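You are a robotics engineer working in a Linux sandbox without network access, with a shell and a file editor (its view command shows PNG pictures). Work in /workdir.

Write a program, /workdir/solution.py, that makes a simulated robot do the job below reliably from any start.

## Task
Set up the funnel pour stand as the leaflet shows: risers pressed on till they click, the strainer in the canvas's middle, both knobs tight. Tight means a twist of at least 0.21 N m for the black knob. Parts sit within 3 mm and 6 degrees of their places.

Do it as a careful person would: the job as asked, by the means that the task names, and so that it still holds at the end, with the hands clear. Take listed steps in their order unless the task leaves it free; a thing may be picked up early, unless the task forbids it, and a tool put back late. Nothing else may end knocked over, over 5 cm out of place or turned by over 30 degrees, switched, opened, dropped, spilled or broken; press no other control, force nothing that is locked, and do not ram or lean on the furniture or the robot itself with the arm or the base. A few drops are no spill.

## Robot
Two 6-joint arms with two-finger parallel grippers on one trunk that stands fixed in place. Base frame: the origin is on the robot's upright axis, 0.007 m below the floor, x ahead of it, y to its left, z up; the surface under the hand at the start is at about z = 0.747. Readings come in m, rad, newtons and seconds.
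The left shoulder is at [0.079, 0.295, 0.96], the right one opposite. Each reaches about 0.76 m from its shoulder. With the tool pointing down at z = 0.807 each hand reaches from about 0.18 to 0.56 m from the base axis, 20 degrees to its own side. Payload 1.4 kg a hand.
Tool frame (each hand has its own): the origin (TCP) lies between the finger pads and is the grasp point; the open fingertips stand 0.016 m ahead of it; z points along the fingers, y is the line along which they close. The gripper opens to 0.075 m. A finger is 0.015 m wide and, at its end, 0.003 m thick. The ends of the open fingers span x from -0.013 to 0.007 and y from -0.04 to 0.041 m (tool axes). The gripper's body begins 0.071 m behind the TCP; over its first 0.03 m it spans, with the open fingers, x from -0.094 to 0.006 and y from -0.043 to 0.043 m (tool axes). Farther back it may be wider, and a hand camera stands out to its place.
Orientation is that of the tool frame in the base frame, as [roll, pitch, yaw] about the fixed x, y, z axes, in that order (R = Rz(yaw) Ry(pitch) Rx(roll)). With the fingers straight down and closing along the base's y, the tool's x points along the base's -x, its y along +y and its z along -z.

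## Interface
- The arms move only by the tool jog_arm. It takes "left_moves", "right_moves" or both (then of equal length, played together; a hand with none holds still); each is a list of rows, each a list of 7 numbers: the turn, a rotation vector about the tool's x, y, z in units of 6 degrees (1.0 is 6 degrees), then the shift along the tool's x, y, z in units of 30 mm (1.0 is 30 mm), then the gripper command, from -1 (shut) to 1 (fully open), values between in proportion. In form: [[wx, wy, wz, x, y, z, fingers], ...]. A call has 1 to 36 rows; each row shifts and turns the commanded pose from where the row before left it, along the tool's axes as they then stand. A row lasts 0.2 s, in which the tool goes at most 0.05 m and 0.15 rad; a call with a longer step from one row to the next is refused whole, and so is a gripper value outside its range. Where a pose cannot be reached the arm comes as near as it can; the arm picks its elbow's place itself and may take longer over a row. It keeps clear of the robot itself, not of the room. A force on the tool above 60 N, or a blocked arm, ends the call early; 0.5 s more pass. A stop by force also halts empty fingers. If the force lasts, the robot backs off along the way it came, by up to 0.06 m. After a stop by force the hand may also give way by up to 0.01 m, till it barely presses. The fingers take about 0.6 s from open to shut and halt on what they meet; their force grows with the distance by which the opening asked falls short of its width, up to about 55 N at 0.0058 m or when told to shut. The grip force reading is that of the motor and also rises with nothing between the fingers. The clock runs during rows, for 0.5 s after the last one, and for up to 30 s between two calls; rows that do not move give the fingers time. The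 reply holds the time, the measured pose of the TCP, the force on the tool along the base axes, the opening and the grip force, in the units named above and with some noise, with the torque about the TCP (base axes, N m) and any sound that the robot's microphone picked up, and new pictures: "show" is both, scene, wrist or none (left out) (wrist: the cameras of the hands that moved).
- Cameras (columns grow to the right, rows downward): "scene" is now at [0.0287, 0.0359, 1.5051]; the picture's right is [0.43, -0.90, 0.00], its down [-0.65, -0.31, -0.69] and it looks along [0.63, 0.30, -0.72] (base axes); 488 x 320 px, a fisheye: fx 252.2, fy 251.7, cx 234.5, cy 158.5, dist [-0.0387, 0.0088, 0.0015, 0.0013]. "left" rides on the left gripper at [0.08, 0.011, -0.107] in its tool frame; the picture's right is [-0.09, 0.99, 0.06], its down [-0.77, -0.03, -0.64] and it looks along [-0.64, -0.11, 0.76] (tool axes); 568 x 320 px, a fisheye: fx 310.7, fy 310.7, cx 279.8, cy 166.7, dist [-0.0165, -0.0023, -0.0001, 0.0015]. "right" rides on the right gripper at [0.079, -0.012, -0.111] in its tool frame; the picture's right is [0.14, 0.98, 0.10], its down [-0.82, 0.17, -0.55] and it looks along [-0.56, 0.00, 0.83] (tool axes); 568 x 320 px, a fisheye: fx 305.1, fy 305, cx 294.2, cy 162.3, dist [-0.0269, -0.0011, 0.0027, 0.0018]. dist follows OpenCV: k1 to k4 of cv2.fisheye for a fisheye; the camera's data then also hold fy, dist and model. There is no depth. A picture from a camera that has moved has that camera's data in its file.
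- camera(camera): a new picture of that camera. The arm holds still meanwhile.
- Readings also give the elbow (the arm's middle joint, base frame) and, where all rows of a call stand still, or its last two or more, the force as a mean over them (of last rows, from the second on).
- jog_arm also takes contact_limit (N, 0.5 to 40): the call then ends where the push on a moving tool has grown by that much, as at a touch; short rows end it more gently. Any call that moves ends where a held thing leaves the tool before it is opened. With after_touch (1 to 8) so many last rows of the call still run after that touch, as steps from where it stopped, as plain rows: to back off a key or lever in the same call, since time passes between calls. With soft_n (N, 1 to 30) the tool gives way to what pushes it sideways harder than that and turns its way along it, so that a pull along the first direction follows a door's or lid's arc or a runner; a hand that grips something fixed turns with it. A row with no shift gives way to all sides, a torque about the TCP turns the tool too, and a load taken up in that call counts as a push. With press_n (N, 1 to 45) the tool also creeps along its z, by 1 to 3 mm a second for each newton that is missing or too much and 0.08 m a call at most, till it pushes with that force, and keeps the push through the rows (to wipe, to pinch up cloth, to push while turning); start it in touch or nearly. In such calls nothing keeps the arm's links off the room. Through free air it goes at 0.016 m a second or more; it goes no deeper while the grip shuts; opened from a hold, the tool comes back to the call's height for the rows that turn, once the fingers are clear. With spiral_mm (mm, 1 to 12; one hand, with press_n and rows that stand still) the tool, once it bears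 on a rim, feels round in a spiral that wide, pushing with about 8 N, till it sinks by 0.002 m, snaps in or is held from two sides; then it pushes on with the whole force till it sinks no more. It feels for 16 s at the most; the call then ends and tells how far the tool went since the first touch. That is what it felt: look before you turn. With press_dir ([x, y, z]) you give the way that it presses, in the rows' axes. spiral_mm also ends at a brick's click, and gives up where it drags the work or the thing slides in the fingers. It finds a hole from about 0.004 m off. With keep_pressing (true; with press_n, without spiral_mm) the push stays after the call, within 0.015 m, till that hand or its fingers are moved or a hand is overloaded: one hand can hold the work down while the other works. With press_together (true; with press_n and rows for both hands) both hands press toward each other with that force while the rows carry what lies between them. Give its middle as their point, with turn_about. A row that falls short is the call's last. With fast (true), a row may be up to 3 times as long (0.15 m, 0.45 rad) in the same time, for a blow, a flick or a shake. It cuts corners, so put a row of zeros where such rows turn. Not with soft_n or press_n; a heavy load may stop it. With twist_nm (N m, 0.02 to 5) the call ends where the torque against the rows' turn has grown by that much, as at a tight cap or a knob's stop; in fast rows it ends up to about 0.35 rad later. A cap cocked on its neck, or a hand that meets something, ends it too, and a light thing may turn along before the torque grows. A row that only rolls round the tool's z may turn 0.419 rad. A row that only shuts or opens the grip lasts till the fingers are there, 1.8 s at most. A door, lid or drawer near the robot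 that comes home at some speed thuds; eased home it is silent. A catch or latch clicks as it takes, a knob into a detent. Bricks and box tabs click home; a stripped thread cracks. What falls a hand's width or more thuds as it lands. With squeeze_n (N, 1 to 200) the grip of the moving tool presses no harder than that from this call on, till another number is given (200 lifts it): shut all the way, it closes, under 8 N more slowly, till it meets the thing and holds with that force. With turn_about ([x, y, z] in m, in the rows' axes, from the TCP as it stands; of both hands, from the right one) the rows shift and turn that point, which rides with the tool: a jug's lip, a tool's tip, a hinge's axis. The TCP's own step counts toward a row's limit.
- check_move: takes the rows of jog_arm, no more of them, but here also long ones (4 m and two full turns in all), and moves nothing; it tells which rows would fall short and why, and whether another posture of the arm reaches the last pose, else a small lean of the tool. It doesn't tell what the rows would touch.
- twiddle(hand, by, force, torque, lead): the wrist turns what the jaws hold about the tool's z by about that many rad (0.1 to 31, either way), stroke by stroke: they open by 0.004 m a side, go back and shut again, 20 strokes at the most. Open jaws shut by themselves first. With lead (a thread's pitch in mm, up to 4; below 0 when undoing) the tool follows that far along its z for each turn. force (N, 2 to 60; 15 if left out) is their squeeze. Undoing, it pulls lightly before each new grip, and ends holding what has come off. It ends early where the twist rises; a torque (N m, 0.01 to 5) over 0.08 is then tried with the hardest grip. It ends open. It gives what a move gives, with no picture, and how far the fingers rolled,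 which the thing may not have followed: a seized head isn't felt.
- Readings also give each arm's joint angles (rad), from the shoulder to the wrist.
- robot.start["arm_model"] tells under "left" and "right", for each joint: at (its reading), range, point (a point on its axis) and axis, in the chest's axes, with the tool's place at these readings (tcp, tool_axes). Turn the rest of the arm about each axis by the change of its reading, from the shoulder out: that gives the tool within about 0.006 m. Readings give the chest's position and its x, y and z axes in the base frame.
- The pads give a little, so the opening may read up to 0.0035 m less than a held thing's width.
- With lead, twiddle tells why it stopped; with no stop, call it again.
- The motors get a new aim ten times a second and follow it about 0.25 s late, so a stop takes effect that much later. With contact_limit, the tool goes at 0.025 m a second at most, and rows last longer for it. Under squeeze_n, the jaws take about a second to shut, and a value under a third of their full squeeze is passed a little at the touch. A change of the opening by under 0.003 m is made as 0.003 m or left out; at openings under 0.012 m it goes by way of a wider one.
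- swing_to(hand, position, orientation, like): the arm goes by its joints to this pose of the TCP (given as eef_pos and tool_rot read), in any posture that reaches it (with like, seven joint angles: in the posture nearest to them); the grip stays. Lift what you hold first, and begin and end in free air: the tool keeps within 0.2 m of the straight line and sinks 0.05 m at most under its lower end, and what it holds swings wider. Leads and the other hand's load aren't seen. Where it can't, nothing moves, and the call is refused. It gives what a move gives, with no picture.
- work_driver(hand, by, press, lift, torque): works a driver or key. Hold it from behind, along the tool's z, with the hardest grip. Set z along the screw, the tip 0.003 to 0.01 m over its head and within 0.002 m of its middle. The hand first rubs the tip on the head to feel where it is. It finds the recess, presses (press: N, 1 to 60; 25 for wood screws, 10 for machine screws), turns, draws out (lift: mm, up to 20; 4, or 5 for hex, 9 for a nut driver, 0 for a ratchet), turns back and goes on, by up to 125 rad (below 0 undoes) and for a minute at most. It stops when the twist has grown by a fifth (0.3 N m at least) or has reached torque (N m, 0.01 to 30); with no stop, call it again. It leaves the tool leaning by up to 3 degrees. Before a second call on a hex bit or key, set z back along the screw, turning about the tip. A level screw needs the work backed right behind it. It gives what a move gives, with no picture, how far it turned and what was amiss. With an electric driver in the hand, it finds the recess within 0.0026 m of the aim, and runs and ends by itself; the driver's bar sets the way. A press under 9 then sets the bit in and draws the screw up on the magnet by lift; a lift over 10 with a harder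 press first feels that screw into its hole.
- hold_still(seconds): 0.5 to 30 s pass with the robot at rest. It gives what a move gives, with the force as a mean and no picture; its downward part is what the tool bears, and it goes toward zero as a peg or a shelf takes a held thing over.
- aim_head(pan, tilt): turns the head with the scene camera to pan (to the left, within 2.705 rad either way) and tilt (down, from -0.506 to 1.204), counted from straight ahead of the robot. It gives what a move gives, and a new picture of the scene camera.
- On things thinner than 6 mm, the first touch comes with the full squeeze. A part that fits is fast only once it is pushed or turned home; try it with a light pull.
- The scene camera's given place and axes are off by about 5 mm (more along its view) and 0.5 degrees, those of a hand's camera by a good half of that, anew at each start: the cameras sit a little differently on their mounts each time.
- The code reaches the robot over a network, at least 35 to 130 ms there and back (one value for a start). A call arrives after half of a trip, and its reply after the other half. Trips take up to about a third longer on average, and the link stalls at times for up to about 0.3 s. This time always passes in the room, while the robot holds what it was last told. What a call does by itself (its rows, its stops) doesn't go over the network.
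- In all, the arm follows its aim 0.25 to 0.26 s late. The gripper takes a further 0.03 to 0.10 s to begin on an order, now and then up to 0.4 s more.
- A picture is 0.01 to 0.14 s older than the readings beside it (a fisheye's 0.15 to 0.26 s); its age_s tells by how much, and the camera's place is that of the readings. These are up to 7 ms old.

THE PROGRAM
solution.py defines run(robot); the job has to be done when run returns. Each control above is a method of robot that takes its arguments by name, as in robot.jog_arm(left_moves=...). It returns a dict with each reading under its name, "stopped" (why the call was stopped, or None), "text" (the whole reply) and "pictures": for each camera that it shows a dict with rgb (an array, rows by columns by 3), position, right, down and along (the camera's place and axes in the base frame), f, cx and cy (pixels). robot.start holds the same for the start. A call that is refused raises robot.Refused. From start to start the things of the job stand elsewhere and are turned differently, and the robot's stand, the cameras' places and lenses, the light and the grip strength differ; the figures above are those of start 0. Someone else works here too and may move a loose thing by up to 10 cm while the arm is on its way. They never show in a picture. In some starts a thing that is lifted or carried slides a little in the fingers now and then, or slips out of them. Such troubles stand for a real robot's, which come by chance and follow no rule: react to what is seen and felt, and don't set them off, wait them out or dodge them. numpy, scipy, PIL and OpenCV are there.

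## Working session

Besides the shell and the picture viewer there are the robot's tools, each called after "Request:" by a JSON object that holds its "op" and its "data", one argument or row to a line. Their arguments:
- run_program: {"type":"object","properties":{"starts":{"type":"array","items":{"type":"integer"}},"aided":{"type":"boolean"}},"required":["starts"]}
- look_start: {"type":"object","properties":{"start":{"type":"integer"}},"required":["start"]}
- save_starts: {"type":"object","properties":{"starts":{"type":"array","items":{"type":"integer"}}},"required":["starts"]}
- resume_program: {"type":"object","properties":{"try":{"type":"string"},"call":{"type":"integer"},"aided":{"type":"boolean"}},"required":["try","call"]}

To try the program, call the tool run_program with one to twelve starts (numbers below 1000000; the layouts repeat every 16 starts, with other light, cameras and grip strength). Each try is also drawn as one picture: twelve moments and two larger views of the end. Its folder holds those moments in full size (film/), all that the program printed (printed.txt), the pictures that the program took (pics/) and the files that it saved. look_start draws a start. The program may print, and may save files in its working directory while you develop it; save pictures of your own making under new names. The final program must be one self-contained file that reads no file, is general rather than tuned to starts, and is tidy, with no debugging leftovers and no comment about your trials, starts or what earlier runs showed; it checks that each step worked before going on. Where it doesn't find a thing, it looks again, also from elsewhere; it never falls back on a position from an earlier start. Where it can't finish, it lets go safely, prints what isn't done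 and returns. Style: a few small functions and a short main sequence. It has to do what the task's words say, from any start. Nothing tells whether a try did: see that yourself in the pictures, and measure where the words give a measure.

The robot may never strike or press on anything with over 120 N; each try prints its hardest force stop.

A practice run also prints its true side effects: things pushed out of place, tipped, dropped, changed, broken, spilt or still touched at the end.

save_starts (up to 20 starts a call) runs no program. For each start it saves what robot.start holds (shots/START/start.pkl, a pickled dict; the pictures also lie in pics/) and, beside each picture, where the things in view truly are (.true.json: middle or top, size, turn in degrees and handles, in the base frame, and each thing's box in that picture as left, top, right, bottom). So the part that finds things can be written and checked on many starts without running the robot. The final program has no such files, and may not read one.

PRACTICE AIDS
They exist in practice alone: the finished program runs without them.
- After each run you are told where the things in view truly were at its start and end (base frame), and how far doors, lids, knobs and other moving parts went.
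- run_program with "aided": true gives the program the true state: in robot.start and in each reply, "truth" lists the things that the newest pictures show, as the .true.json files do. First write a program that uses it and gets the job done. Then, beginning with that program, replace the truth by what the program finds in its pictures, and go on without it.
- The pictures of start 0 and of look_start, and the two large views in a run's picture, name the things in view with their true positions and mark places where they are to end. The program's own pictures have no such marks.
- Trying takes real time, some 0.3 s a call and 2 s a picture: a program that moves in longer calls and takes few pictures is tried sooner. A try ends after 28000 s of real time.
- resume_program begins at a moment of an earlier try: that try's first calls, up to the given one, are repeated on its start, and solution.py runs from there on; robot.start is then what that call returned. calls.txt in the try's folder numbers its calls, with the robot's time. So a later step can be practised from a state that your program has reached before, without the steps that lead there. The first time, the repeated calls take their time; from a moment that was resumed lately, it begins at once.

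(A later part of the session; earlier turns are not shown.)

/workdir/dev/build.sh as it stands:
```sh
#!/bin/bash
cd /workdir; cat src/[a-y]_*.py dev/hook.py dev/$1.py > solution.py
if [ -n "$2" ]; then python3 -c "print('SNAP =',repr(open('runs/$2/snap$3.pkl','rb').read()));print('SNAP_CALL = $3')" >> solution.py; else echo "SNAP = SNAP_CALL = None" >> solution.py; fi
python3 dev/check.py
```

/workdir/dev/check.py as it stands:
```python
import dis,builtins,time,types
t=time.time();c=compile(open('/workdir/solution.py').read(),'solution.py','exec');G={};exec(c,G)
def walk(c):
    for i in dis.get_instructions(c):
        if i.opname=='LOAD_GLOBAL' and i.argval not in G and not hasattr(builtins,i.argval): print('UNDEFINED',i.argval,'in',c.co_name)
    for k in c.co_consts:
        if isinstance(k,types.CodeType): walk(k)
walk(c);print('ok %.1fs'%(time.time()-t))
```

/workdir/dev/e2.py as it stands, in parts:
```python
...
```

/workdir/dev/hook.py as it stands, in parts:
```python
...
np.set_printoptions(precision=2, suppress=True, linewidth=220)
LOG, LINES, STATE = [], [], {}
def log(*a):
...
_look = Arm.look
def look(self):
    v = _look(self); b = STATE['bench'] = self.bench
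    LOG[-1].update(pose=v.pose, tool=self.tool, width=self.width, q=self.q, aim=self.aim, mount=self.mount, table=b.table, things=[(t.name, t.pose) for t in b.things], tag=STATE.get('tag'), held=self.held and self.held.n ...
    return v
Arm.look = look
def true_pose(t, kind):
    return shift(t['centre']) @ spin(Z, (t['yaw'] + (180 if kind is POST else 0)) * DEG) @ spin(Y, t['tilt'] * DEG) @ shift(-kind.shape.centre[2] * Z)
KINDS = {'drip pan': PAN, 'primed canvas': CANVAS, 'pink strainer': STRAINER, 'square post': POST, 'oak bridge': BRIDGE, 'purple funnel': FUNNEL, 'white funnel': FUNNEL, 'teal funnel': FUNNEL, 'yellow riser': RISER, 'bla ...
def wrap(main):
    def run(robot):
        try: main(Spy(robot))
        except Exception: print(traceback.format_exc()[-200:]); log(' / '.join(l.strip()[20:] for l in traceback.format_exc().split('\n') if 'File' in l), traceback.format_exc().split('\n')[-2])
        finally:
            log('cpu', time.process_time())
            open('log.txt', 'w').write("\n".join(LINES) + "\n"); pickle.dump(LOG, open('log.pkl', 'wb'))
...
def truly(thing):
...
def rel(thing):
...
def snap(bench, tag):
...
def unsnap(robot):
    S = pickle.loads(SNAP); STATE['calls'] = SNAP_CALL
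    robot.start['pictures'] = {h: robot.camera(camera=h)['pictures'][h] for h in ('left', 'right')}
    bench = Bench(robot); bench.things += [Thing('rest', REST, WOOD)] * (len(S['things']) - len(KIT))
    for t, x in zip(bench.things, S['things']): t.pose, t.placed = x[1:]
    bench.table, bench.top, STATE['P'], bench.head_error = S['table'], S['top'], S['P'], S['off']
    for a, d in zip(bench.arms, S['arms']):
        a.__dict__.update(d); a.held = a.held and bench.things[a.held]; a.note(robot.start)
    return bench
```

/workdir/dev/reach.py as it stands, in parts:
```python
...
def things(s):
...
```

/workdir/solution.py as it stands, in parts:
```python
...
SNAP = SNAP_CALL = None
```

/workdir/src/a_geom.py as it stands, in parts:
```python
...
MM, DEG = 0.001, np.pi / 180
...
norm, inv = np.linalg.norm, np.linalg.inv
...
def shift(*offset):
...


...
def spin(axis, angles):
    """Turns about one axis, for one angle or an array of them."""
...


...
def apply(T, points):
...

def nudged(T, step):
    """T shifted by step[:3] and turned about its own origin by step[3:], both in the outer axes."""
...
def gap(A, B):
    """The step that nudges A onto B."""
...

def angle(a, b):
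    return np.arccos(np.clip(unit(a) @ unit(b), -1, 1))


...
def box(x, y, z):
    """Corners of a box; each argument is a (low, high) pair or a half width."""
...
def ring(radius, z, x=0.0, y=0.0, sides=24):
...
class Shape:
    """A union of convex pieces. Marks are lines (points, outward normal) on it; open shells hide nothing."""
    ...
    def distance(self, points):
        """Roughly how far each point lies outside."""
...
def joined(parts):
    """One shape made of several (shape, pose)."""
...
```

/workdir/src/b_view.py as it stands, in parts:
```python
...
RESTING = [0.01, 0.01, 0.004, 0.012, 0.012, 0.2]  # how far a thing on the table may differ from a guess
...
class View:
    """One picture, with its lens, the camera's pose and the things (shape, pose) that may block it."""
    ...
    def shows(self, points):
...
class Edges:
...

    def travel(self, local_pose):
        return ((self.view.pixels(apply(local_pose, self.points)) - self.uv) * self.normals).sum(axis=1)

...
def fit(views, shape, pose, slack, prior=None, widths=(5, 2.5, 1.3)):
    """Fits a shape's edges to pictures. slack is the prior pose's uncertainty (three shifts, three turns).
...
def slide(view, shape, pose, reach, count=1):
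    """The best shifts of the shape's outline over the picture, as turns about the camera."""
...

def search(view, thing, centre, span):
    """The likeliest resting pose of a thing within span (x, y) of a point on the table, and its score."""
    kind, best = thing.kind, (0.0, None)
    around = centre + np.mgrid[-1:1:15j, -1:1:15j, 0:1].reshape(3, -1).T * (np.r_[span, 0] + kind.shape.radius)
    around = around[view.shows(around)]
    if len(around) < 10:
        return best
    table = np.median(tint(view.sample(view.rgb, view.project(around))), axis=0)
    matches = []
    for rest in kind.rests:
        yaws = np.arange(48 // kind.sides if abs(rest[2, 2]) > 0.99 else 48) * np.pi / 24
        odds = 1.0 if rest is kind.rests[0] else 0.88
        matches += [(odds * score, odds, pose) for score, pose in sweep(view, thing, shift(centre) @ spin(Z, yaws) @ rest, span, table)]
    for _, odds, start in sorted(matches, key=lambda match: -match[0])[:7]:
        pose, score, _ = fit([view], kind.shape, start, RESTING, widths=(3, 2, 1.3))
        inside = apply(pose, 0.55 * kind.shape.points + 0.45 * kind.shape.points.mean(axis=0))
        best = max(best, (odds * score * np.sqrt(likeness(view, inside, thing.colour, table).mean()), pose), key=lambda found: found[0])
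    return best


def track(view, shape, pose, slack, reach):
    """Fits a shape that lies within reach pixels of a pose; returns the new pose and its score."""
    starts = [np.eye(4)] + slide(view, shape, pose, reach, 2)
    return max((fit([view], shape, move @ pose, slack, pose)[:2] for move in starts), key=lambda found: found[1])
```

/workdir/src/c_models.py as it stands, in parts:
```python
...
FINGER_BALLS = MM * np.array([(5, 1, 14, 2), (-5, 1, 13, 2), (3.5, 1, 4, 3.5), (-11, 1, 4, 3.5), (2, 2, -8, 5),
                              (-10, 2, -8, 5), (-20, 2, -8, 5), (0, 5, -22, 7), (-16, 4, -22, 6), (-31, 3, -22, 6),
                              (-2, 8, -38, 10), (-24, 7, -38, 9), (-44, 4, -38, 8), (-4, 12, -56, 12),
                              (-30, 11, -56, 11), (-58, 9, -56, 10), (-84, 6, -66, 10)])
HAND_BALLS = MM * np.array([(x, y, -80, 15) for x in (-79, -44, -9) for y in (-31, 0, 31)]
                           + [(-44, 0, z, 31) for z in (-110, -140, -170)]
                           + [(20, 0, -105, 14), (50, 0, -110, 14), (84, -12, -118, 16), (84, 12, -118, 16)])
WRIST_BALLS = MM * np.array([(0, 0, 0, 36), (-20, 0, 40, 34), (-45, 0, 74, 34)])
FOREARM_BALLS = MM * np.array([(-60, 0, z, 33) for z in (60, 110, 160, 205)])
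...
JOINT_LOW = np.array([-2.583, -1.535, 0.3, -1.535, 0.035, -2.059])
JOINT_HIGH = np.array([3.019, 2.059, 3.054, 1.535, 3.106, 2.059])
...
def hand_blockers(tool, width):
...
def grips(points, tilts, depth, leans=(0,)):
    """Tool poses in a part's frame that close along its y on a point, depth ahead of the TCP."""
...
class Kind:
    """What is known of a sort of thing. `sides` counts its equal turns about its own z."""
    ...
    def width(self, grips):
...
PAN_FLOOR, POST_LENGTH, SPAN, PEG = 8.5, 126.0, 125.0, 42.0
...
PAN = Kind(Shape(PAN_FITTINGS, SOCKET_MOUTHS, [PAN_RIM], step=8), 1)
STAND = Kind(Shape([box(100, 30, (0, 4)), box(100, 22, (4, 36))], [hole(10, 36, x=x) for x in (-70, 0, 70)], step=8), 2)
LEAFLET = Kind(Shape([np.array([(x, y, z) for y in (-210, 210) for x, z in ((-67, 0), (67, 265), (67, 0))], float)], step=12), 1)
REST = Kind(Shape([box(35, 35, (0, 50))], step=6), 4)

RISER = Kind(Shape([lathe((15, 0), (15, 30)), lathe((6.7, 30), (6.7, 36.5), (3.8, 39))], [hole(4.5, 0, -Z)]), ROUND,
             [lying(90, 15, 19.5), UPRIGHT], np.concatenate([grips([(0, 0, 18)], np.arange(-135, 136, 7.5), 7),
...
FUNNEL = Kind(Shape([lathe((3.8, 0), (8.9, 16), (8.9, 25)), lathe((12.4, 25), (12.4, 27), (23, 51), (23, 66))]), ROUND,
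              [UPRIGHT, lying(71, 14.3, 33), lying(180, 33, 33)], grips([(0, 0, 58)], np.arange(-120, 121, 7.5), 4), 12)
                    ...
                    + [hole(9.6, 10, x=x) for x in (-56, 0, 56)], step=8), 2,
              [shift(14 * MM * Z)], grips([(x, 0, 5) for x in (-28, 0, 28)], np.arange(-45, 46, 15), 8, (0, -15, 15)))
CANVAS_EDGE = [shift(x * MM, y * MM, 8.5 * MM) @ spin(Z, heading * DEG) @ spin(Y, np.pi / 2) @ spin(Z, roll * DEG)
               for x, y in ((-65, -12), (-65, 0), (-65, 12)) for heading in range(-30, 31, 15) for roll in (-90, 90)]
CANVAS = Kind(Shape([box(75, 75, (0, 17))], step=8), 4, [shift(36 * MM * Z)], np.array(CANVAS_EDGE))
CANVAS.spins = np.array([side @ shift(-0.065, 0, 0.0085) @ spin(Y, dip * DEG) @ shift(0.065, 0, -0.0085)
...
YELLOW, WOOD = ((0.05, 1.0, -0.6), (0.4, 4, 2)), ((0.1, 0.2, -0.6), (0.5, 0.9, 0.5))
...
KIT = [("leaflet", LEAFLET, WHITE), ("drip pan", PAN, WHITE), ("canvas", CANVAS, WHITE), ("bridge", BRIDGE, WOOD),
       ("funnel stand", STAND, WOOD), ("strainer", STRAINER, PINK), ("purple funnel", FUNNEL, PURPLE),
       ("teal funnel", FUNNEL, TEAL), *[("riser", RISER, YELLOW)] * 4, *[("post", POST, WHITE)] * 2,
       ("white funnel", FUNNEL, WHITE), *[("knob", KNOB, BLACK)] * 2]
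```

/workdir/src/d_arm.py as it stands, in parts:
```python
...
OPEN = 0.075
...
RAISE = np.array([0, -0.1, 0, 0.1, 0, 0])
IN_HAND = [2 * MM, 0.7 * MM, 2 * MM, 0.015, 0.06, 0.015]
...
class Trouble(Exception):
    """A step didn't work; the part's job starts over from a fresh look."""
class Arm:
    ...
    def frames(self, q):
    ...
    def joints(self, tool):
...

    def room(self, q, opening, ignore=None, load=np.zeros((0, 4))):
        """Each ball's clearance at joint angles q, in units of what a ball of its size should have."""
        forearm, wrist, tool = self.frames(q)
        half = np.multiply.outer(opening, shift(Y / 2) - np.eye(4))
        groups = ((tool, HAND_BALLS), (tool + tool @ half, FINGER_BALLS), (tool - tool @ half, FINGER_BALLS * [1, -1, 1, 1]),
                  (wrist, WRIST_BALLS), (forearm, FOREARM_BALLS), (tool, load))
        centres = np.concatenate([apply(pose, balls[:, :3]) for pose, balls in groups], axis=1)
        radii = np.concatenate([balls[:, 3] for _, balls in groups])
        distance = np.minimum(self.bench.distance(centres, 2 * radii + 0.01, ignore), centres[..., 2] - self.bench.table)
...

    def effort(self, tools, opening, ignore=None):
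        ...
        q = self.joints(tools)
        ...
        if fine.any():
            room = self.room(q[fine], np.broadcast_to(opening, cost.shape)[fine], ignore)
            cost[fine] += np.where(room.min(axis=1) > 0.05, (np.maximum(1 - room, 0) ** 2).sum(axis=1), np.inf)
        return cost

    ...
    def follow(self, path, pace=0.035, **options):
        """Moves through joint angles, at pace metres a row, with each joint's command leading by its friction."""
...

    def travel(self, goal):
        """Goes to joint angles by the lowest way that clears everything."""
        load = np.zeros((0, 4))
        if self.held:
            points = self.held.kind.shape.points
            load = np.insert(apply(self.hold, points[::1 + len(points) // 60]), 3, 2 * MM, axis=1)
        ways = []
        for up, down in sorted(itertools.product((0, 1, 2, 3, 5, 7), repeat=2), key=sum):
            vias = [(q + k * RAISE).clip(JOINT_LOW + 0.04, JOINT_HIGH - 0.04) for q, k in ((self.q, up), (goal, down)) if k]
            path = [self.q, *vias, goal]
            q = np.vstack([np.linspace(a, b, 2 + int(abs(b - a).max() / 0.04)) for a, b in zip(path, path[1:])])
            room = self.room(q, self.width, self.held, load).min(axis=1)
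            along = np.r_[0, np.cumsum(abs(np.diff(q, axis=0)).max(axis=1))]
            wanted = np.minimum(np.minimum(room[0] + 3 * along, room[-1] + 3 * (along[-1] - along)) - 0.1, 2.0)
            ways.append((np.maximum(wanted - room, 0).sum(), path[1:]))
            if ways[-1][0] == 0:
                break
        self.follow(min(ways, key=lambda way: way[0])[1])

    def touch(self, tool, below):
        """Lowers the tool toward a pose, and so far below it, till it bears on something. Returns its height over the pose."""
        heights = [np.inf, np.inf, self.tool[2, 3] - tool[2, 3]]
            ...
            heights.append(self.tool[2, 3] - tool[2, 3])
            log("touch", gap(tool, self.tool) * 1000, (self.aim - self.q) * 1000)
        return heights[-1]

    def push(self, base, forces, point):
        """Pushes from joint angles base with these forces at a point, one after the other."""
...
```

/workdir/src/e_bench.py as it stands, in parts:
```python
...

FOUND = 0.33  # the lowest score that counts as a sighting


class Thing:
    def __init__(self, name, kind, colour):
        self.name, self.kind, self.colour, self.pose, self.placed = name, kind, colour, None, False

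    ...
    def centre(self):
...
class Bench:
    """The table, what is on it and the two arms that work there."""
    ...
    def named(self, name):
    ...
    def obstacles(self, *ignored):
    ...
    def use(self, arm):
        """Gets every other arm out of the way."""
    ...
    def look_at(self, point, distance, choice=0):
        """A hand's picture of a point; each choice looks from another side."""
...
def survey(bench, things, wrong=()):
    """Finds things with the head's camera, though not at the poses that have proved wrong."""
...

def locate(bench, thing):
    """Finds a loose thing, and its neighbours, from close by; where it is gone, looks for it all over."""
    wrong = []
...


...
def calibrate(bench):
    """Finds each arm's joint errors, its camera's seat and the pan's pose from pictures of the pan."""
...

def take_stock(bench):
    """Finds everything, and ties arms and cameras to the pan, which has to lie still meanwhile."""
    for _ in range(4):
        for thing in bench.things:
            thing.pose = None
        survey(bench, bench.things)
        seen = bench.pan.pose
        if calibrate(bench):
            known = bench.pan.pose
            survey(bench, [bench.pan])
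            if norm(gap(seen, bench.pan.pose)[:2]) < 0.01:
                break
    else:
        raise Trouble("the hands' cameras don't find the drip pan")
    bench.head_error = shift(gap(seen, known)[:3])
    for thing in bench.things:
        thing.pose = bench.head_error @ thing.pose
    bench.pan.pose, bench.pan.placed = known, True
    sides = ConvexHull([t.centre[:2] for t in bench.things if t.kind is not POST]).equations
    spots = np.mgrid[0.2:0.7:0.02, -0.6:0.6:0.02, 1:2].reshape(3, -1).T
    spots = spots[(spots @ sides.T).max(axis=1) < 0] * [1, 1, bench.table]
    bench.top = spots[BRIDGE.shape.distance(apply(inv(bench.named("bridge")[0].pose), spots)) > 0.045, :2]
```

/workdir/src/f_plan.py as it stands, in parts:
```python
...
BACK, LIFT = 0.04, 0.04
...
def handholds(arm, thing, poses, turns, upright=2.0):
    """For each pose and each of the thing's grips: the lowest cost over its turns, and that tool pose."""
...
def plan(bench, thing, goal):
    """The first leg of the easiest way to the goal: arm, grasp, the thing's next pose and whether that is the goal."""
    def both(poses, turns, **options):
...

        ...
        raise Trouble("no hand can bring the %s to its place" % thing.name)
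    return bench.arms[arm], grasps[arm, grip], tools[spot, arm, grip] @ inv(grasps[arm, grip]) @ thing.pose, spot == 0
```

View /tmp/m.png

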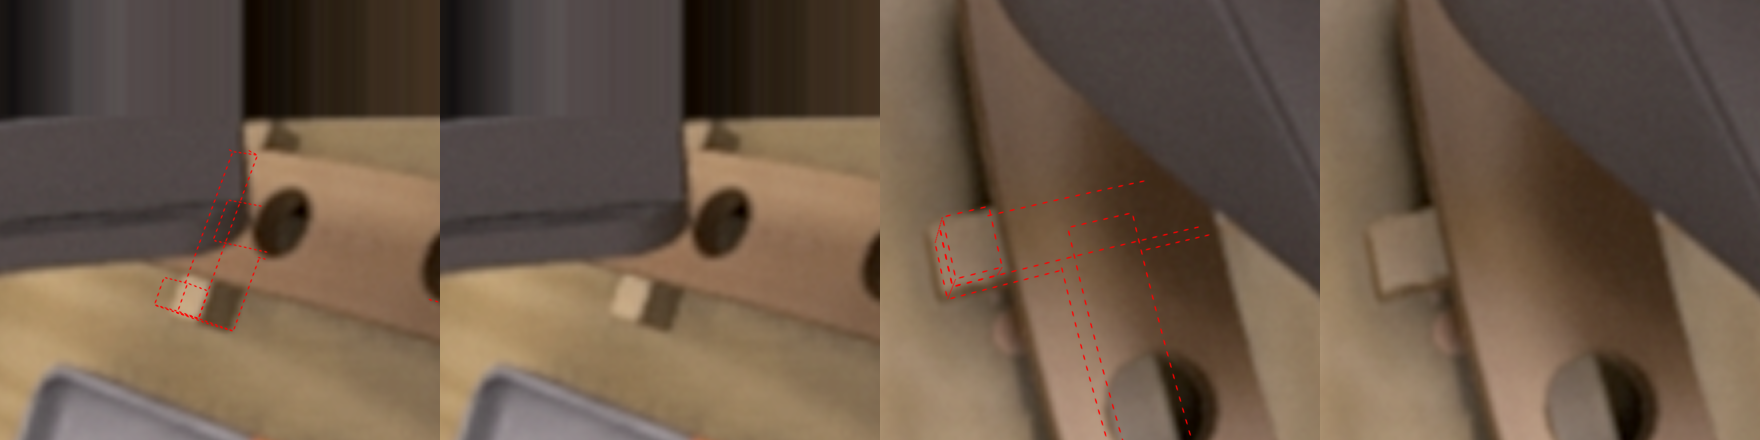

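```bash
cd /workdir && cat > dev/ed.py <<'E'
import glob
def sub(old,new,count=1):
    hits=[f for f in glob.glob('/workdir/src/*.py')+['/workdir/dev/hook.py'] if old in open(f).read()]
    assert len(hits)==1 and open(hits[0]).read().count(old)==count,(old,hits)
    s=open(hits[0]).read();open(hits[0],'w').write(s.replace(old,new))
def redef(head,new):
    """replaces the def/class starting with `head`"""
    hits=[f for f in glob.glob('/workdir/src/*.py')+['/workdir/dev/hook.py'] if '\n'+head in open(f).read()];assert len(hits)==1,(head,hits)
    L=open(hits[0]).read().split('\n');i=[k for k,l in enumerate(L) if l.startswith(head)];assert len(i)==1,(head,i);i=i[0]
    ind=len(head)-len(head.lstrip());j=i+1
    while j<len(L) and (not L[j].strip() or len(L[j])-len(L[j].lstrip())>ind): j+=1
    while not L[j-1].strip(): j-=1
    L[i:j]=new.strip('\n').split('\n') if new else [];open(hits[0],'w').write('\n'.join(L))
E
cat > /tmp/e.py <<'E'
exec(open('/workdir/dev/ed.py').read())
redef('def track(','''
def track(view, shape, pose, slack, reach, spread=(0, 0, 0, 0, 0, 0)):
    """Fits a shape that lies within reach pixels of a pose, or of poses spread around it. Returns pose and score."""
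    starts = [nudged(pose, np.array(step)) for step in itertools.product(*({-s, 0, s} for s in spread))]
    fits = [fit([view], shape, move @ start, slack, start)[:2]
            for start in starts for move in [np.eye(4), *slide(view, shape, start, reach, 2)]]
    return max(fits, key=lambda found: found[1])
''')
sub('''def angle(a, b):''','''def nearest(poses, T):
    return poses[norm(poses - T, axis=(1, 2)).argmin()]


def angle(a, b):''')
sub('''                           + [(-44, 0, z, 31)''','''                           + [(x, y, -70, 10) for x in (-84, -56, -28, -2) for y in (-49, 49)]
                           + [(-44, 0, z, 31)''')
sub('''REST = Kind(Shape([box(35, 35, (0, 50))], step=6), 4)
''','''REST = Kind(Shape([box(35, 35, (0, 50))], step=6), 4)
TRESTLE = Kind(Shape([box(84, 6, (0, 14))] + [box((x - 6, x + 6), 30, (0, 14)) for x in (-90, 90)], step=8), 2)
''')
sub("for x in (-28, 0, 28)], np.arange(-45, 46, 15), 8, (0, -15, 15)))","for x in (-28, 0, 28, 62)], np.arange(-45, 46, 15), 8, (0, -15, 15)))")
sub("np.array(CANVAS_EDGE))","np.array(CANVAS_EDGE), 30)")
redef('    def room(','''
    def room(self, q, opening, reach, ignore=None, load=np.zeros((0, 4))):
        """The clearance, up to reach, and the radius of each of the arm's balls at joint angles q."""
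        forearm, wrist, tool = self.frames(q)
        half = np.multiply.outer(opening, shift(Y / 2) - np.eye(4))
        groups = ((tool, HAND_BALLS), (tool + tool @ half, FINGER_BALLS), (tool - tool @ half, FINGER_BALLS * [1, -1, 1, 1]),
                  (wrist, WRIST_BALLS), (forearm, FOREARM_BALLS), (tool, load))
        centres = np.concatenate([apply(pose, balls[:, :3]) for pose, balls in groups], axis=1)
        radii = np.concatenate([balls[:, 3] for _, balls in groups])
        return np.minimum(self.bench.distance(centres, radii + reach, ignore), centres[..., 2] - self.bench.table) - radii, radii
''')
sub('''            room = self.room(q[fine], np.broadcast_to(opening, cost.shape)[fine], ignore)
            cost[fine] += np.where(room.min(axis=1) > 0.05, (np.maximum(1 - room, 0) ** 2).sum(axis=1), np.inf)
''','''            room, radii = self.room(q[fine], np.broadcast_to(opening, cost.shape)[fine], 0.02, ignore)
            tight = np.maximum(1 - room / np.minimum(2 * MM + 1.2 * radii, 0.02), 0)
            cost[fine] += np.where(tight.max(axis=1) < 0.96, 4 * tight.max(axis=1) ** 3 + 0.5 * (tight ** 2).sum(axis=1), np.inf)
''')
redef('    def travel(','''
    def travel(self, goal):
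        """Goes to joint angles by a low way that keeps well clear of everything."""
        load = np.zeros((0, 4))
        if self.held:
            points = self.held.kind.shape.points
            load = np.insert(apply(self.hold, points[::1 + len(points) // 60]), 3, 2 * MM, axis=1)
        least, best = np.inf, None
        for up, down in sorted(itertools.product((0, 1, 2, 3, 5, 7), repeat=2), key=sum):
            if 0.02 * (up + down) < least:
                vias = [(q + k * RAISE).clip(JOINT_LOW + 0.04, JOINT_HIGH - 0.04) for q, k in ((self.q, up), (goal, down)) if k]
                path = [self.q, *vias, goal]
                q = np.vstack([np.linspace(a, b, 2 + int(abs(b - a).max() / 0.03))[1:] for a, b in zip(path, path[1:])])
                room = self.room(q, max(self.width, self.opening), 0.05, self.held, load)[0].min(axis=1)
                cost = 0.02 * (up + down) + np.exp(-room[:-1] / 0.007).sum()
                least, best = min((least, best), (cost, path[1:]), key=lambda way: way[0])
                ROOM[id(best)] = ROOM.get(id(best), (up, down, room.min()))
        if least > 1.5: log("TIGHT", least, ROOM[id(best)])
        ROOM.clear()
        self.follow(best)
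''')
sub('LOG, LINES, STATE = [], [], {}','LOG, LINES, STATE, ROOM = [], [], {}, {}')
redef('    def look(','''
    def look(self):
        """A picture from the hand's camera; it also tells how a held part sits in the fingers."""
        view = View(self.robot.camera(camera=self.name)["pictures"][self.name])
        if self.held:
            view.pose, view.blockers = self.mount, hand_blockers(np.eye(4), self.width)
            hold, score = track(view, self.held.kind.shape, self.hold, IN_HAND, 20)
            if score < 0.5:
                hold, score = track(view, self.held.kind.shape, self.hold, IN_HAND, 20, (0, 0, 0.007, 0, 0.15, 0))
            log("hold", score, gap(self.hold, hold) * 1000)
            self.hold, self.held.pose = hold, self.tool @ hold
        view.pose, view.blockers = self.tool @ self.mount, hand_blockers(self.tool, self.width)
        return view
''')
sub('''self.name, self.kind, self.colour, self.pose, self.placed = name, kind, colour, None, False''','''self.name, self.kind, self.colour = name, kind, colour
        self.pose, self.seen, self.placed = None, False, False''')
redef('    def search(','''
    def level(self, point):
        """The height of what lies under a point: the table, the pan's floor or the canvas on its risers."""
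        floors = [t.pose[2, 3] + FLOORS[t.kind] for t in self.things if t.placed and t.kind in FLOORS
                  and (abs(apply(inv(t.pose), point)[:2]) < t.kind.shape.half[:2]).all()]
        return max(floors, default=self.table)

    def search(self, view, thing, middle, span, wrong=()):
        view.others = self.obstacles(thing) + [(thing.kind.body, pose) for pose in wrong]
        level = self.table if thing.placed or len(middle) == 2 else self.level(middle)
        return search(view, thing, np.r_[middle[:2], level], span)
''')
sub('''FOUND = 0.33  # the lowest score that counts as a sighting
''','''FOUND = 0.33  # the lowest score that counts as a sighting
FLOORS = {PAN: PAN_FLOOR * MM, CANVAS: 17 * MM}
''')
redef('def locate(','''
def review(bench, view, thing):
    """Brings the poses of a thing's loose neighbours up to date."""
    for other in bench.things:
        if other.colour and other.pose is not None and not other.placed and other is not thing:
            if other.kind.body.distance(apply(inv(other.pose), thing.centre[None]))[0] < 0.1 + thing.kind.shape.radius / 2:
                if other.kind is LEAFLET:
                    view.others = bench.obstacles(other)
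                    pose, score = track(view, LEAFLET.shape, other.pose, RESTING[:5] + [0.02], 20, (0.015, 0.015, 0, 0, 0, 0))
                elif view.shows(other.centre[None]).all():
                    score, pose = bench.search(view, other, other.centre, [0.06 if other.kind is FUNNEL else 0.025] * 2)
                else:
                    continue
                log("  review", other.name, score, pose is not None and (apply(pose, other.kind.shape.centre) - other.centre) * 1000)
                if score > FOUND + 0.05:
                    other.pose, other.seen = pose, True


def locate(bench, thing):
    """Finds a loose thing from close by; where it is gone, looks for it all over."""
    wrong = []
    for attempt in range(12):
        before = thing.centre
        view = bench.look_at(before, 0.2 + 0.6 * thing.kind.shape.radius, attempt % 2)
        review(bench, view, thing)
        for span in (0.025, 0.11):
            score, pose = bench.search(view, thing, before, (span, span))
            log("locate", thing.name, span, score, pose is not None and ((apply(pose, thing.kind.shape.centre) - before) * 1000, pose[:3, 2]))
            if score > FOUND + 0.08:
                break
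        if score > FOUND:
            thing.pose, thing.seen = pose, True
            if norm(thing.centre - before) < 0.03:
                return
        elif attempt % 2:
            wrong.append(thing.pose)
            survey(bench, [thing], wrong)
    raise Trouble("the %s isn't to be found" % thing.name)
''')
redef('def take_stock(','''
def take_stock(bench):
    """Finds everything, and ties arms and cameras to the pan, which has to lie still meanwhile."""
    for _ in range(4):
        for thing in bench.things:
            thing.pose = None
        survey(bench, bench.things)
        seen = bench.pan.pose
        if calibrate(bench):
            known = bench.pan.pose
            survey(bench, [bench.pan])
            if norm(gap(seen, bench.pan.pose)[:2]) < 0.012:
                break
    else:
        raise Trouble("the hands' cameras don't find the drip pan")
    bench.head_error = shift(gap(seen, known)[:3])
    for thing in bench.things:
        thing.pose = bench.head_error @ thing.pose
        thing.pose[2, 3] = bench.table + min(thing.kind.rests, key=lambda rest: abs(rest[2, 2] - thing.pose[2, 2]))[2, 3]
    bench.pan.pose, bench.pan.seen, bench.pan.placed = known, True, True
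    for thing in sorted(bench.things, key=lambda thing: thing.kind is STAND):
        if not thing.seen and thing.kind is not LEAFLET:
            locate(bench, thing)
    for name, kind in ("canvas", REST), ("bridge", TRESTLE):
        part, = bench.named(name)
        bench.things.append(Thing("support", kind, None))
        bench.things[-1].pose = part.pose @ inv(part.kind.rests[0])
    sides = ConvexHull([t.centre[:2] for t in bench.things]).equations
    spots = np.mgrid[0.2:0.7:0.02, -0.6:0.6:0.02, 1:2].reshape(3, -1).T
    bench.top = spots[(spots @ sides.T).max(axis=1) < 0, :2]
''')
sub('''    """The first leg of the easiest way to the goal: arm, grasp, the thing's next pose and whether that is the goal."""''',
'''    """The first leg of the easiest way to the goal: arm, grip, the tool's pose for it, the thing's next pose and whether that is the goal."""''')
sub("return bench.arms[arm], grasps[arm, grip], tools[spot, arm, grip] @ inv(grasps[arm, grip]) @ thing.pose, spot == 0",
    "return bench.arms[arm], kind.grips[grip], grasps[arm, grip], tools[spot, arm, grip] @ inv(kind.grips[grip]), spot == 0")
sub("bench.things += [Thing('rest', REST, WOOD)] * (len(S['things']) - len(KIT))","bench.things += [Thing('support', k, None) for k in (REST, TRESTLE)]")
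E
python3 /tmp/e.py
cat > src/g_hands.py <<'E'


# ---------------------------------------------------------------- taking, carrying and letting go

STANDING = [0.01, 0.01, 0.01, 0.015, 0.015, 0.03]  # how far the stand may differ from where it was last seen


def pick(arm, thing, grip, grasp):
    kind = thing.kind
    thing.pose = nearest(thing.pose @ kind.turns, grasp @ inv(grip))
    approach = inv(thing.pose) @ grasp
    arm.opening = min(kind.width(grip) + kind.spare, OPEN)
    arm.bench.use(arm).travel(arm.joints(grasp @ shift(-BACK * Z)))
    for reach, steps in (40, (0.034, 0.028)), (12, (0.014, 0.004, 0)):
        view = arm.look()
        view.others = arm.bench.obstacles(thing)
        pose, score = track(view, kind.shape, thing.pose, RESTING, reach)
        log("refit", thing.name, score, gap(thing.pose, pose) * 1000)
        if score < FOUND:
            raise Trouble("the %s isn't where it was seen" % thing.name)
        thing.pose = pose
        for back in steps:
            arm.move(thing.pose @ approach @ shift(-back * Z))
    log("at grasp", gap(thing.pose @ approach, arm.tool) * 1000)
    arm.grip(0, kind.squeeze)
    arm.held, arm.hold = thing, inv(grip)
    arm.move(shift(LIFT * Z) @ thing.pose @ grip)
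    log("gripped", kind.width(grip), arm.width)
    if abs(arm.width - kind.width(grip)) > 0.007:
        raise Trouble("the fingers missed the %s" % thing.name)


def let_go(arm, tool=None):
    """Takes the load off the arm, opens a little and draws back, by way of a tool pose if one is given."""
    arm.push(arm.q, [0 * Z], arm.tool[:3, 3])
    thing, arm.held = arm.held, None
    thing.pose = arm.tool @ arm.hold
    arm.grip(arm.width + thing.kind.spare)
    if tool is not None:
        arm.move(tool, 0.006)
    arm.move(arm.tool @ shift(-BACK * Z))


def set_down(arm, pose):
    arm.travel(arm.joints(shift(LIFT * Z) @ pose @ inv(arm.hold)))
    arm.look()
    arm.move(shift(0.012 * Z) @ pose @ inv(arm.hold))
    arm.touch(pose @ inv(arm.hold), 0.02)
    let_go(arm)


def sight_stand(arm, wide=False):
    """Looks, and finds the pan with all that is placed on it anew."""
    bench, view = arm.bench, arm.look()
    parts = [t for t in bench.things if t.placed]
    view.others = bench.obstacles(*parts)
    shape = joined([(t.kind.detail, inv(bench.pan.pose) @ t.pose) for t in parts])
    pose, score = track(view, shape, bench.pan.pose, STANDING, 10, (0.014 * wide, 0.014 * wide, 0, 0, 0, 0))
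    log("anchor", score, gap(bench.pan.pose, pose) * 1000)
    if score < FOUND + 0.05:
        raise Trouble("the stand isn't where it was seen")
    bench.move(bench.pan, pose)
    return view


def line_up(arm, seat, height, within):
    """Brings the held part to a height over its seat on the stand, steering by sight till it is within so much of it."""
    pan = arm.bench.pan
    arm.travel(arm.joints(shift((height + 0.025) * Z) @ pan.pose @ seat @ inv(arm.hold)))
    for attempt in range(7):
        sight_stand(arm, attempt == 0)
        miss = gap(pan.pose @ seat, arm.held.pose)
        log("line", miss * 1000, rel(arm.held))
        if norm(miss[:2]) < within and miss[2] < height + 0.005:
            return
        above = height + min(norm(miss[:2]), 0.02) * (norm(miss[:2]) > 0.004)
        for extra in (3 * MM, 0):
            arm.move(shift((above + extra) * Z) @ pan.pose @ seat @ inv(arm.hold))
    if norm(miss[:2]) > 0.004 or miss[2] > height + 0.008:
        raise Trouble("the %s doesn't get over its place" % arm.held.name)
E
cat > src/h_steps.py <<'E'


# ---------------------------------------------------------------- the leaflet's steps

def bring(bench, thing, seat):
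    """Gets a thing into a hand that can take it to its seat. Returns that arm and the seat, turned to suit it."""
    for _ in range(6):
        locate(bench, thing)
        arm, grip, grasp, pose, last = plan(bench, thing, bench.pan.pose @ seat)
        pick(arm, thing, grip, grasp)
        if last:
            return arm, inv(bench.pan.pose) @ pose
        set_down(arm, pose)
    raise Trouble("no good hold on the %s" % thing.name)


TAPS = MM * np.vstack([np.zeros((3, 3)), ring(1.2, 0, sides=5), ring(2.2, 0, sides=7)])


def feel_in(arm, seat, depth):
    """Lowers the held part onto its seat; as long as it stays up on a rim, lifts it and tries again close by."""
    pose, bias = arm.bench.pan.pose @ seat, np.zeros(3)
    for offset in TAPS:
        height = arm.touch(shift(offset - bias) @ pose @ inv(arm.hold), 2 * MM)
        miss = gap(pose, arm.tool @ arm.hold)[:3] - offset
        log("felt", gap(pose, arm.tool @ arm.hold) * 1000, rel(arm.held))
        if height < depth:
            return
        bias += 0.5 * miss * [1, 1, 0]
        for above in (6 * MM, 3 * MM):
            arm.move(shift(offset - bias + (height + above) * Z) @ pose @ inv(arm.hold))
    raise Trouble("the %s doesn't go in" % arm.held.name)


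def press_riser(arm, seat):
    line_up(arm, seat, 0.013, 1.5 * MM)
    feel_in(arm, seat, 0.007)
    tool, foot = arm.tool, (arm.tool @ arm.hold)[:3, 3]
    for force in (6, 12, 20, 28, 36, 44):
        reply = arm.push(arm.joints(tool), [-force * Z] * 2, foot)
        log("push", force, gap(tool, arm.tool) * 1000)
        if "snap" in reply["text"]:
            break
    arm.push(arm.joints(tool), [0 * Z], foot)
    let_go(arm)


def lay_canvas(arm, seat):
    """The hand can't lie flat so low, so the far side goes on first and the opening fingers let the near side down."""
    canvas, pan = arm.held, arm.bench.pan
    flat = nearest(shift(CANVAS_SEAT * Z) @ CANVAS.turns, seat)
    tilted = flat @ shift(0.057 * X) @ spin(Y, 11 * DEG) @ shift(-0.057 * X)
    line_up(arm, tilted, 0.014, 1.5 * MM)
    arm.touch(pan.pose @ tilted @ inv(arm.hold), 2 * MM)
    log("down", rel(canvas))
    let_go(arm, pan.pose @ seat @ inv(arm.hold))


def stand_strainer(arm, seat):
    line_up(arm, seat, 0.004, 1.2 * MM)
    arm.touch(arm.bench.pan.pose @ seat @ inv(arm.hold), 0)
    let_go(arm)


def stand_post(arm, seat):
    line_up(arm, seat, 0.029, 1.0 * MM)
    feel_in(arm, seat, 0.02)
    let_go(arm)


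CANVAS_SEAT = 38.5 * MM
E
python3 - <<'E'
exec(open('/workdir/dev/ed.py').read())
sub('''            log("touch", gap(tool, self.tool) * 1000, (self.aim - self.q) * 1000)
''','')
E
cat > dev/e15.py <<'E'
def main(robot):
    if SNAP: bench = unsnap(robot)
    else: bench = Bench(robot); take_stock(bench); snap(bench, 'calibrated')
    log('stock', [(t.name[:4], round(norm(apply(truly(t), t.kind.shape.centre) - t.centre) * 1000)) for t in bench.things if truly(t) is not None])
    far = lambda seats: sorted(seats, key=lambda s: -(bench.pan.pose @ s)[0, 3])
    steps = [('riser', s, press_riser) for s in far([shift(x * .042, y * .042, .0085) for x in (1, -1) for y in (1, -1)])]
    steps += [('canvas', shift(0, 0, .0385), lay_canvas), ('strainer', shift(0, 0, .0555), stand_strainer)]
    steps += [('post', shift(x, 0, .0085), stand_post) for x in (.125, -.125)]
    for name, seat, fasten in steps[sum(t.placed for t in bench.things) - 1:]:
        loose = [t for t in bench.named(name) if not t.placed]
        th = min(loose, key=lambda t: min(handholds(a, t, t.pose[None], t.kind.spins)[0].min() for a in bench.arms))
        arm, s = bring(bench, th, seat); snap(bench, 'holding ' + name)
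        fasten(arm, s); th.placed = True; th.pose = bench.pan.pose @ seat
        arm.look(); log('END', name, rel(th)); snap(bench, name)
run = wrap(main)
E
dev/build.sh e15
```

```text
ok 0.5sTraceback (most recent call last):
  File "/tmp/e.py", line 40, in <module>
    redef('    def travel(','''
    ~~~~~^^^^^^^^^^^^^^^^^^^^^^
        def travel(self, goal):
        ^^^^^^^^^^^^^^^^^^^^^^^
    ...<17 lines>...
            self.follow(best)
            ^^^^^^^^^^^^^^^^^
    ''')
    ^^^^
  File "<string>", line 8, in redef
AssertionError: ('    def travel(', ['/workdir/src/b_view.py', '/workdir/src/d_arm.py'])
```

```bash
cd /workdir && (head -1 /tmp/e.py; tail -n +40 /tmp/e.py | sed "1s/def travel(/def travel(self, goal/") > /tmp/e2.py && python3 /tmp/e2.py && dev/build.sh e15 && git init -q 2>/dev/null; printf 'runs\nshots\n*.pkl\nstart0\n' > .gitignore; git add -A >/dev/null 2>&1; git -c user.name=a -c user.email=a@b commit -qm wip 2>&1 | tail -1
```

```text
ok 0.5s
bash: line 255: git: command not found
```

Request:
{"op": "run_program", "data": {
  "starts": [5,13,0,9],
  "aided": true
}}

```text
start 5: the program ran to its end; ended at 558 s after 294 calls; force stops 0; side effects: none; picture: runs/021_start5/film.png
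truly, at the start (base frame, m): drip pan middle [0.45, 0.048, 0.752], turned -83.0 degrees; primed canvas middle [0.511, 0.386, 0.78], turned 164.0 degrees; pink strainer middle [0.346, -0.363, 0.748], turned -39.0 degrees; square post middle [0.224, 0.36, 0.745], turned 76.0 degrees; square post middle [0.348, 0.323, 0.745], turned 47.0 degrees; oak bridge middle [0.276, 0.05, 0.754], turned 94.0 degrees; purple funnel middle [0.252, -0.397, 0.768], turned -138.0 degrees; white funnel middle [0.224, -0.216, 0.768], turned 18.0 degrees; teal funnel middle [0.581, -0.231, 0.768], turned 170.0 degrees; yellow riser middle [0.332, -0.298, 0.75], turned 49.0 degrees; yellow riser middle [0.204, -0.013, 0.75], turned 64.0 degrees; yellow riser middle [0.203, -0.306, 0.75], turned -150.0 degrees; yellow riser middle [0.331, -0.167, 0.75], turned 153.0 degrees; black knob middle [0.257, -0.141, 0.743], turned -47.0 degrees; black knob middle [0.193, -0.105, 0.743], turned 54.0 degrees; wooden trestle middle [0.273, 0.068, 0.742], turned -91.0 degrees
truly, at the end (base frame, m): drip pan middle [0.45, 0.048, 0.752], turned -83.0 degrees; primed canvas middle [0.511, 0.386, 0.78], turned 164.0 degrees; pink strainer middle [0.346, -0.363, 0.748], turned -39.0 degrees; square post middle [0.224, 0.36, 0.745], turned 76.0 degrees; square post middle [0.348, 0.323, 0.745], turned 47.0 degrees; oak bridge middle [0.276, 0.05, 0.754], turned 94.0 degrees; purple funnel middle [0.252, -0.397, 0.768], turned -138.0 degrees; white funnel middle [0.224, -0.216, 0.768], turned 18.0 degrees; teal funnel middle [0.581, -0.231, 0.768], turned 170.0 degrees; yellow riser middle [0.497, 0.012, 0.763], turned 63.0 degrees; yellow riser middle [0.414, 0.002, 0.763], turned 94.0 degrees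; yellow riser middle [0.203, -0.306, 0.75], turned -150.0 degrees; yellow riser middle [0.487, 0.095, 0.763], turned 120.0 degrees; black knob middle [0.257, -0.141, 0.743], turned -47.0 degrees; black knob middle [0.193, -0.105, 0.743], turned 54.0 degrees; funnel stand middle [0.493, -0.237, 0.753], turned -60.0 degrees
^^^^^^^^^^^^^^^^^^^^^^^^^^
  File "solution.py", line 966, in plan
    raise Trouble("no hand can bring the %s to its place" % thing.name)
<run_path>.Trouble: no hand can bring the riser to its place

start 13: the program ran to its end; ended at 352 s after 130 calls; force stops 0; side effects: none; picture: runs/021_start13/film.png
truly, at the start (base frame, m): drip pan middle [0.454, 0.026, 0.753], turned 90.0 degrees; primed canvas middle [0.447, 0.299, 0.781], turned 157.0 degrees; pink strainer middle [0.417, -0.364, 0.748], turned -3.0 degrees; square post middle [0.235, 0.307, 0.746], turned 90.0 degrees; square post middle [0.324, 0.354, 0.746], turned 51.0 degrees; oak bridge middle [0.282, 0.082, 0.755], turned 82.0 degrees; purple funnel middle [0.234, -0.371, 0.769], turned -70.0 degrees; white funnel middle [0.282, -0.45, 0.769], turned -6.0 degrees; teal funnel middle [0.588, -0.267, 0.769], turned 159.0 degrees; yellow riser middle [0.381, -0.259, 0.751], turned 99.0 degrees; yellow riser middle [0.231, -0.295, 0.751], turned 11.0 degrees; yellow riser middle [0.605, -0.168, 0.751], turned -114.0 degrees; yellow riser middle [0.249, -0.199, 0.751], turned 29.0 degrees; black knob middle [0.287, -0.364, 0.744], turned -8.0 degrees; black knob middle [0.296, -0.178, 0.744], turned 123.0 degrees; wooden rest middle [0.456, 0.304, 0.761], turned -106.0 degrees
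truly, at the end (base frame, m): drip pan middle [0.454, 0.026, 0.753], turned 90.0 degrees; primed canvas middle [0.447, 0.299, 0.781], turned 157.0 degrees; pink strainer middle [0.417, -0.364, 0.748], turned -3.0 degrees; square post middle [0.235, 0.307, 0.746], turned 90.0 degrees; square post middle [0.324, 0.354, 0.746], turned 51.0 degrees; oak bridge middle [0.288, 0.094, 0.755], turned 82.0 degrees; purple funnel middle [0.234, -0.371, 0.769], turned -70.0 degrees; white funnel middle [0.282, -0.45, 0.769], turned -6.0 degrees; teal funnel middle [0.588, -0.267, 0.769], turned 159.0 degrees; yellow riser middle [0.286, 0.076, 0.779], turned -115.0 degrees; yellow riser middle [0.231, -0.295, 0.751], turned 11.0 degrees; yellow riser middle [0.605, -0.168, 0.751], turned -114.0 degrees; yellow riser middle [0.249, -0.199, 0.751], turned 29.0 degrees; black knob middle [0.287, -0.364, 0.744], turned -8.0 degrees; black knob middle [0.296, -0.178, 0.744], turned 123.0 degrees; white box lid flap middle [0.369, 0.835, 0.737], turned to 0.0 degrees (shut 90.0, open 0.0)
truly, parts that move: white box lid flap turns from 90 (shut) to 0 (open) degrees: 0 at the start, 0 to 0 on the way, 0 at the end

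    locate(bench, thing)
    ~~~~~~^^^^^^^^^^^^^^
  File "solution.py", line 835, in locate
    raise Trouble("the %s isn't to be found" % thing.name)
<run_path>.Trouble: the riser isn't to be found

start 0: the program ran to its end; ended at 240 s after 93 calls; force stops 0; side effects: none; picture: runs/021_start0/film.png
truly, at the start (base frame, m): drip pan middle [0.502, 0.194, 0.764], turned -89.0 degrees; primed canvas middle [0.49, 0.463, 0.792], turned 92.0 degrees; pink strainer middle [0.385, -0.297, 0.759], turned 6.0 degrees; square post middle [0.297, 0.467, 0.757], turned 98.0 degrees; square post middle [0.368, 0.439, 0.757], turned 109.0 degrees; oak bridge middle [0.304, 0.207, 0.766], turned 100.0 degrees; purple funnel middle [0.641, -0.045, 0.78], turned 94.0 degrees; white funnel middle [0.32, -0.197, 0.78], turned -167.0 degrees; teal funnel middle [0.494, -0.073, 0.761], turned 157.0 degrees; yellow riser middle [0.426, -0.023, 0.762], turned 141.0 degrees; yellow riser middle [0.395, -0.203, 0.762], turned 76.0 degrees; yellow riser middle [0.287, -0.062, 0.762], turned -94.0 degrees; yellow riser middle [0.487, -0.209, 0.762], turned -49.0 degrees; black knob middle [0.3, 0.02, 0.755], turned -145.0 degrees; black knob middle [0.346, -0.016, 0.755], turned 168.0 degrees; wooden trestle middle [0.304, 0.207, 0.754], turned -90.0 degrees
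truly, at the end (base frame, m): drip pan middle [0.502, 0.194, 0.764], turned -89.0 degrees; primed canvas middle [0.49, 0.463, 0.792], turned 92.0 degrees; pink strainer middle [0.385, -0.297, 0.759], turned 6.0 degrees; square post middle [0.297, 0.467, 0.757], turned 98.0 degrees; square post middle [0.368, 0.439, 0.757], turned 109.0 degrees; oak bridge middle [0.304, 0.207, 0.766], turned 100.0 degrees; purple funnel middle [0.67, 0.033, 0.762], turned 126.0 degrees; white funnel middle [0.32, -0.197, 0.78], turned -167.0 degrees; teal funnel middle [0.494, -0.073, 0.761], turned 157.0 degrees; yellow riser middle [0.426, -0.023, 0.762], turned 141.0 degrees; yellow riser middle [0.395, -0.203, 0.762], turned 76.0 degrees; yellow riser middle [0.287, -0.062, 0.762], turned -94.0 degrees; yellow riser middle [0.487, -0.209, 0.762], turned -49.0 degrees; black knob middle [0.3, 0.02, 0.755], turned -145.0 degrees; black knob middle [0.346, -0.016, 0.755], turned 168.0 degrees; wooden trestle middle [0.304, 0.207, 0.754], turned -90.0 degrees
cate(bench, thing)
    ~~~~~~^^^^^^^^^^^^^^
  File "solution.py", line 835, in locate
    raise Trouble("the %s isn't to be found" % thing.name)
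<run_path>.Trouble: the funnel stand isn't to be found

start 9: the program ran to its end; ended at 616 s after 306 calls; force stops 0; side effects: none; picture: runs/021_start9/film.png
truly, at the start (base frame, m): drip pan middle [0.556, 0.032, 0.762], turned -74.0 degrees; primed canvas middle [0.593, 0.34, 0.79], turned -156.0 degrees; pink strainer middle [0.401, -0.441, 0.758], turned -81.0 degrees; square post middle [0.463, 0.3, 0.755], turned 87.0 degrees; square post middle [0.395, 0.299, 0.755], turned 106.0 degrees; oak bridge middle [0.347, 0.065, 0.764], turned 103.0 degrees; purple funnel middle [0.358, -0.301, 0.778], turned -23.0 degrees; white funnel middle [0.509, -0.437, 0.778], turned 74.0 degrees; teal funnel middle [0.362, -0.221, 0.778], turned -125.0 degrees; yellow riser middle [0.35, -0.408, 0.76], turned -69.0 degrees; yellow riser middle [0.675, -0.198, 0.76], turned -55.0 degrees; yellow riser middle [0.512, -0.226, 0.76], turned -175.0 degrees; yellow riser middle [0.434, -0.305, 0.76], turned -136.0 degrees; black knob middle [0.682, -0.4, 0.753], turned 32.0 degrees; black knob middle [0.392, -0.132, 0.753], turned -111.0 degrees; wooden trestle middle [0.368, 0.067, 0.752], turned -65.0 degrees
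truly, at the end (base frame, m): drip pan middle [0.556, 0.032, 0.762], turned -74.0 degrees; primed canvas middle [0.593, 0.34, 0.79], turned -156.0 degrees; pink strainer middle [0.401, -0.441, 0.758], turned -81.0 degrees; square post middle [0.463, 0.3, 0.755], turned 87.0 degrees; square post middle [0.395, 0.299, 0.755], turned 106.0 degrees; oak bridge middle [0.347, 0.065, 0.764], turned 103.0 degrees; purple funnel middle [0.373, -0.364, 0.761], turned 0.0 degrees; white funnel middle [0.509, -0.437, 0.778], turned 74.0 degrees; teal funnel middle [0.362, -0.221, 0.778], turned -125.0 degrees; yellow riser middle [0.526, -0.02, 0.773], turned -18.0 degrees; yellow riser middle [0.675, -0.198, 0.76], turned -55.0 degrees; yellow riser middle [0.585, 0.084, 0.773], turned -147.0 degrees; yellow riser middle [0.607, 0.003, 0.773], turned -174.0 degrees; black knob middle [0.682, -0.4, 0.753], turned 32.0 degrees; black knob middle [0.392, -0.132, 0.753], turned -111.0 degrees; funnel stand middle [0.61, -0.257, 0.763], turned -76.0 degrees
truly, parts that move: white box lid flap turns from 90 (shut) to 0 (open) degrees: 0 at the start, 0 to 0 on the way, 0 at the end
^^^^^^^^^^^^^^^^^^^^^^^^^^
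  File "solution.py", line 966, in plan
    raise Trouble("no hand can bring the %s to its place" % thing.name)
<run_path>.Trouble: no hand can bring the riser to its place
```

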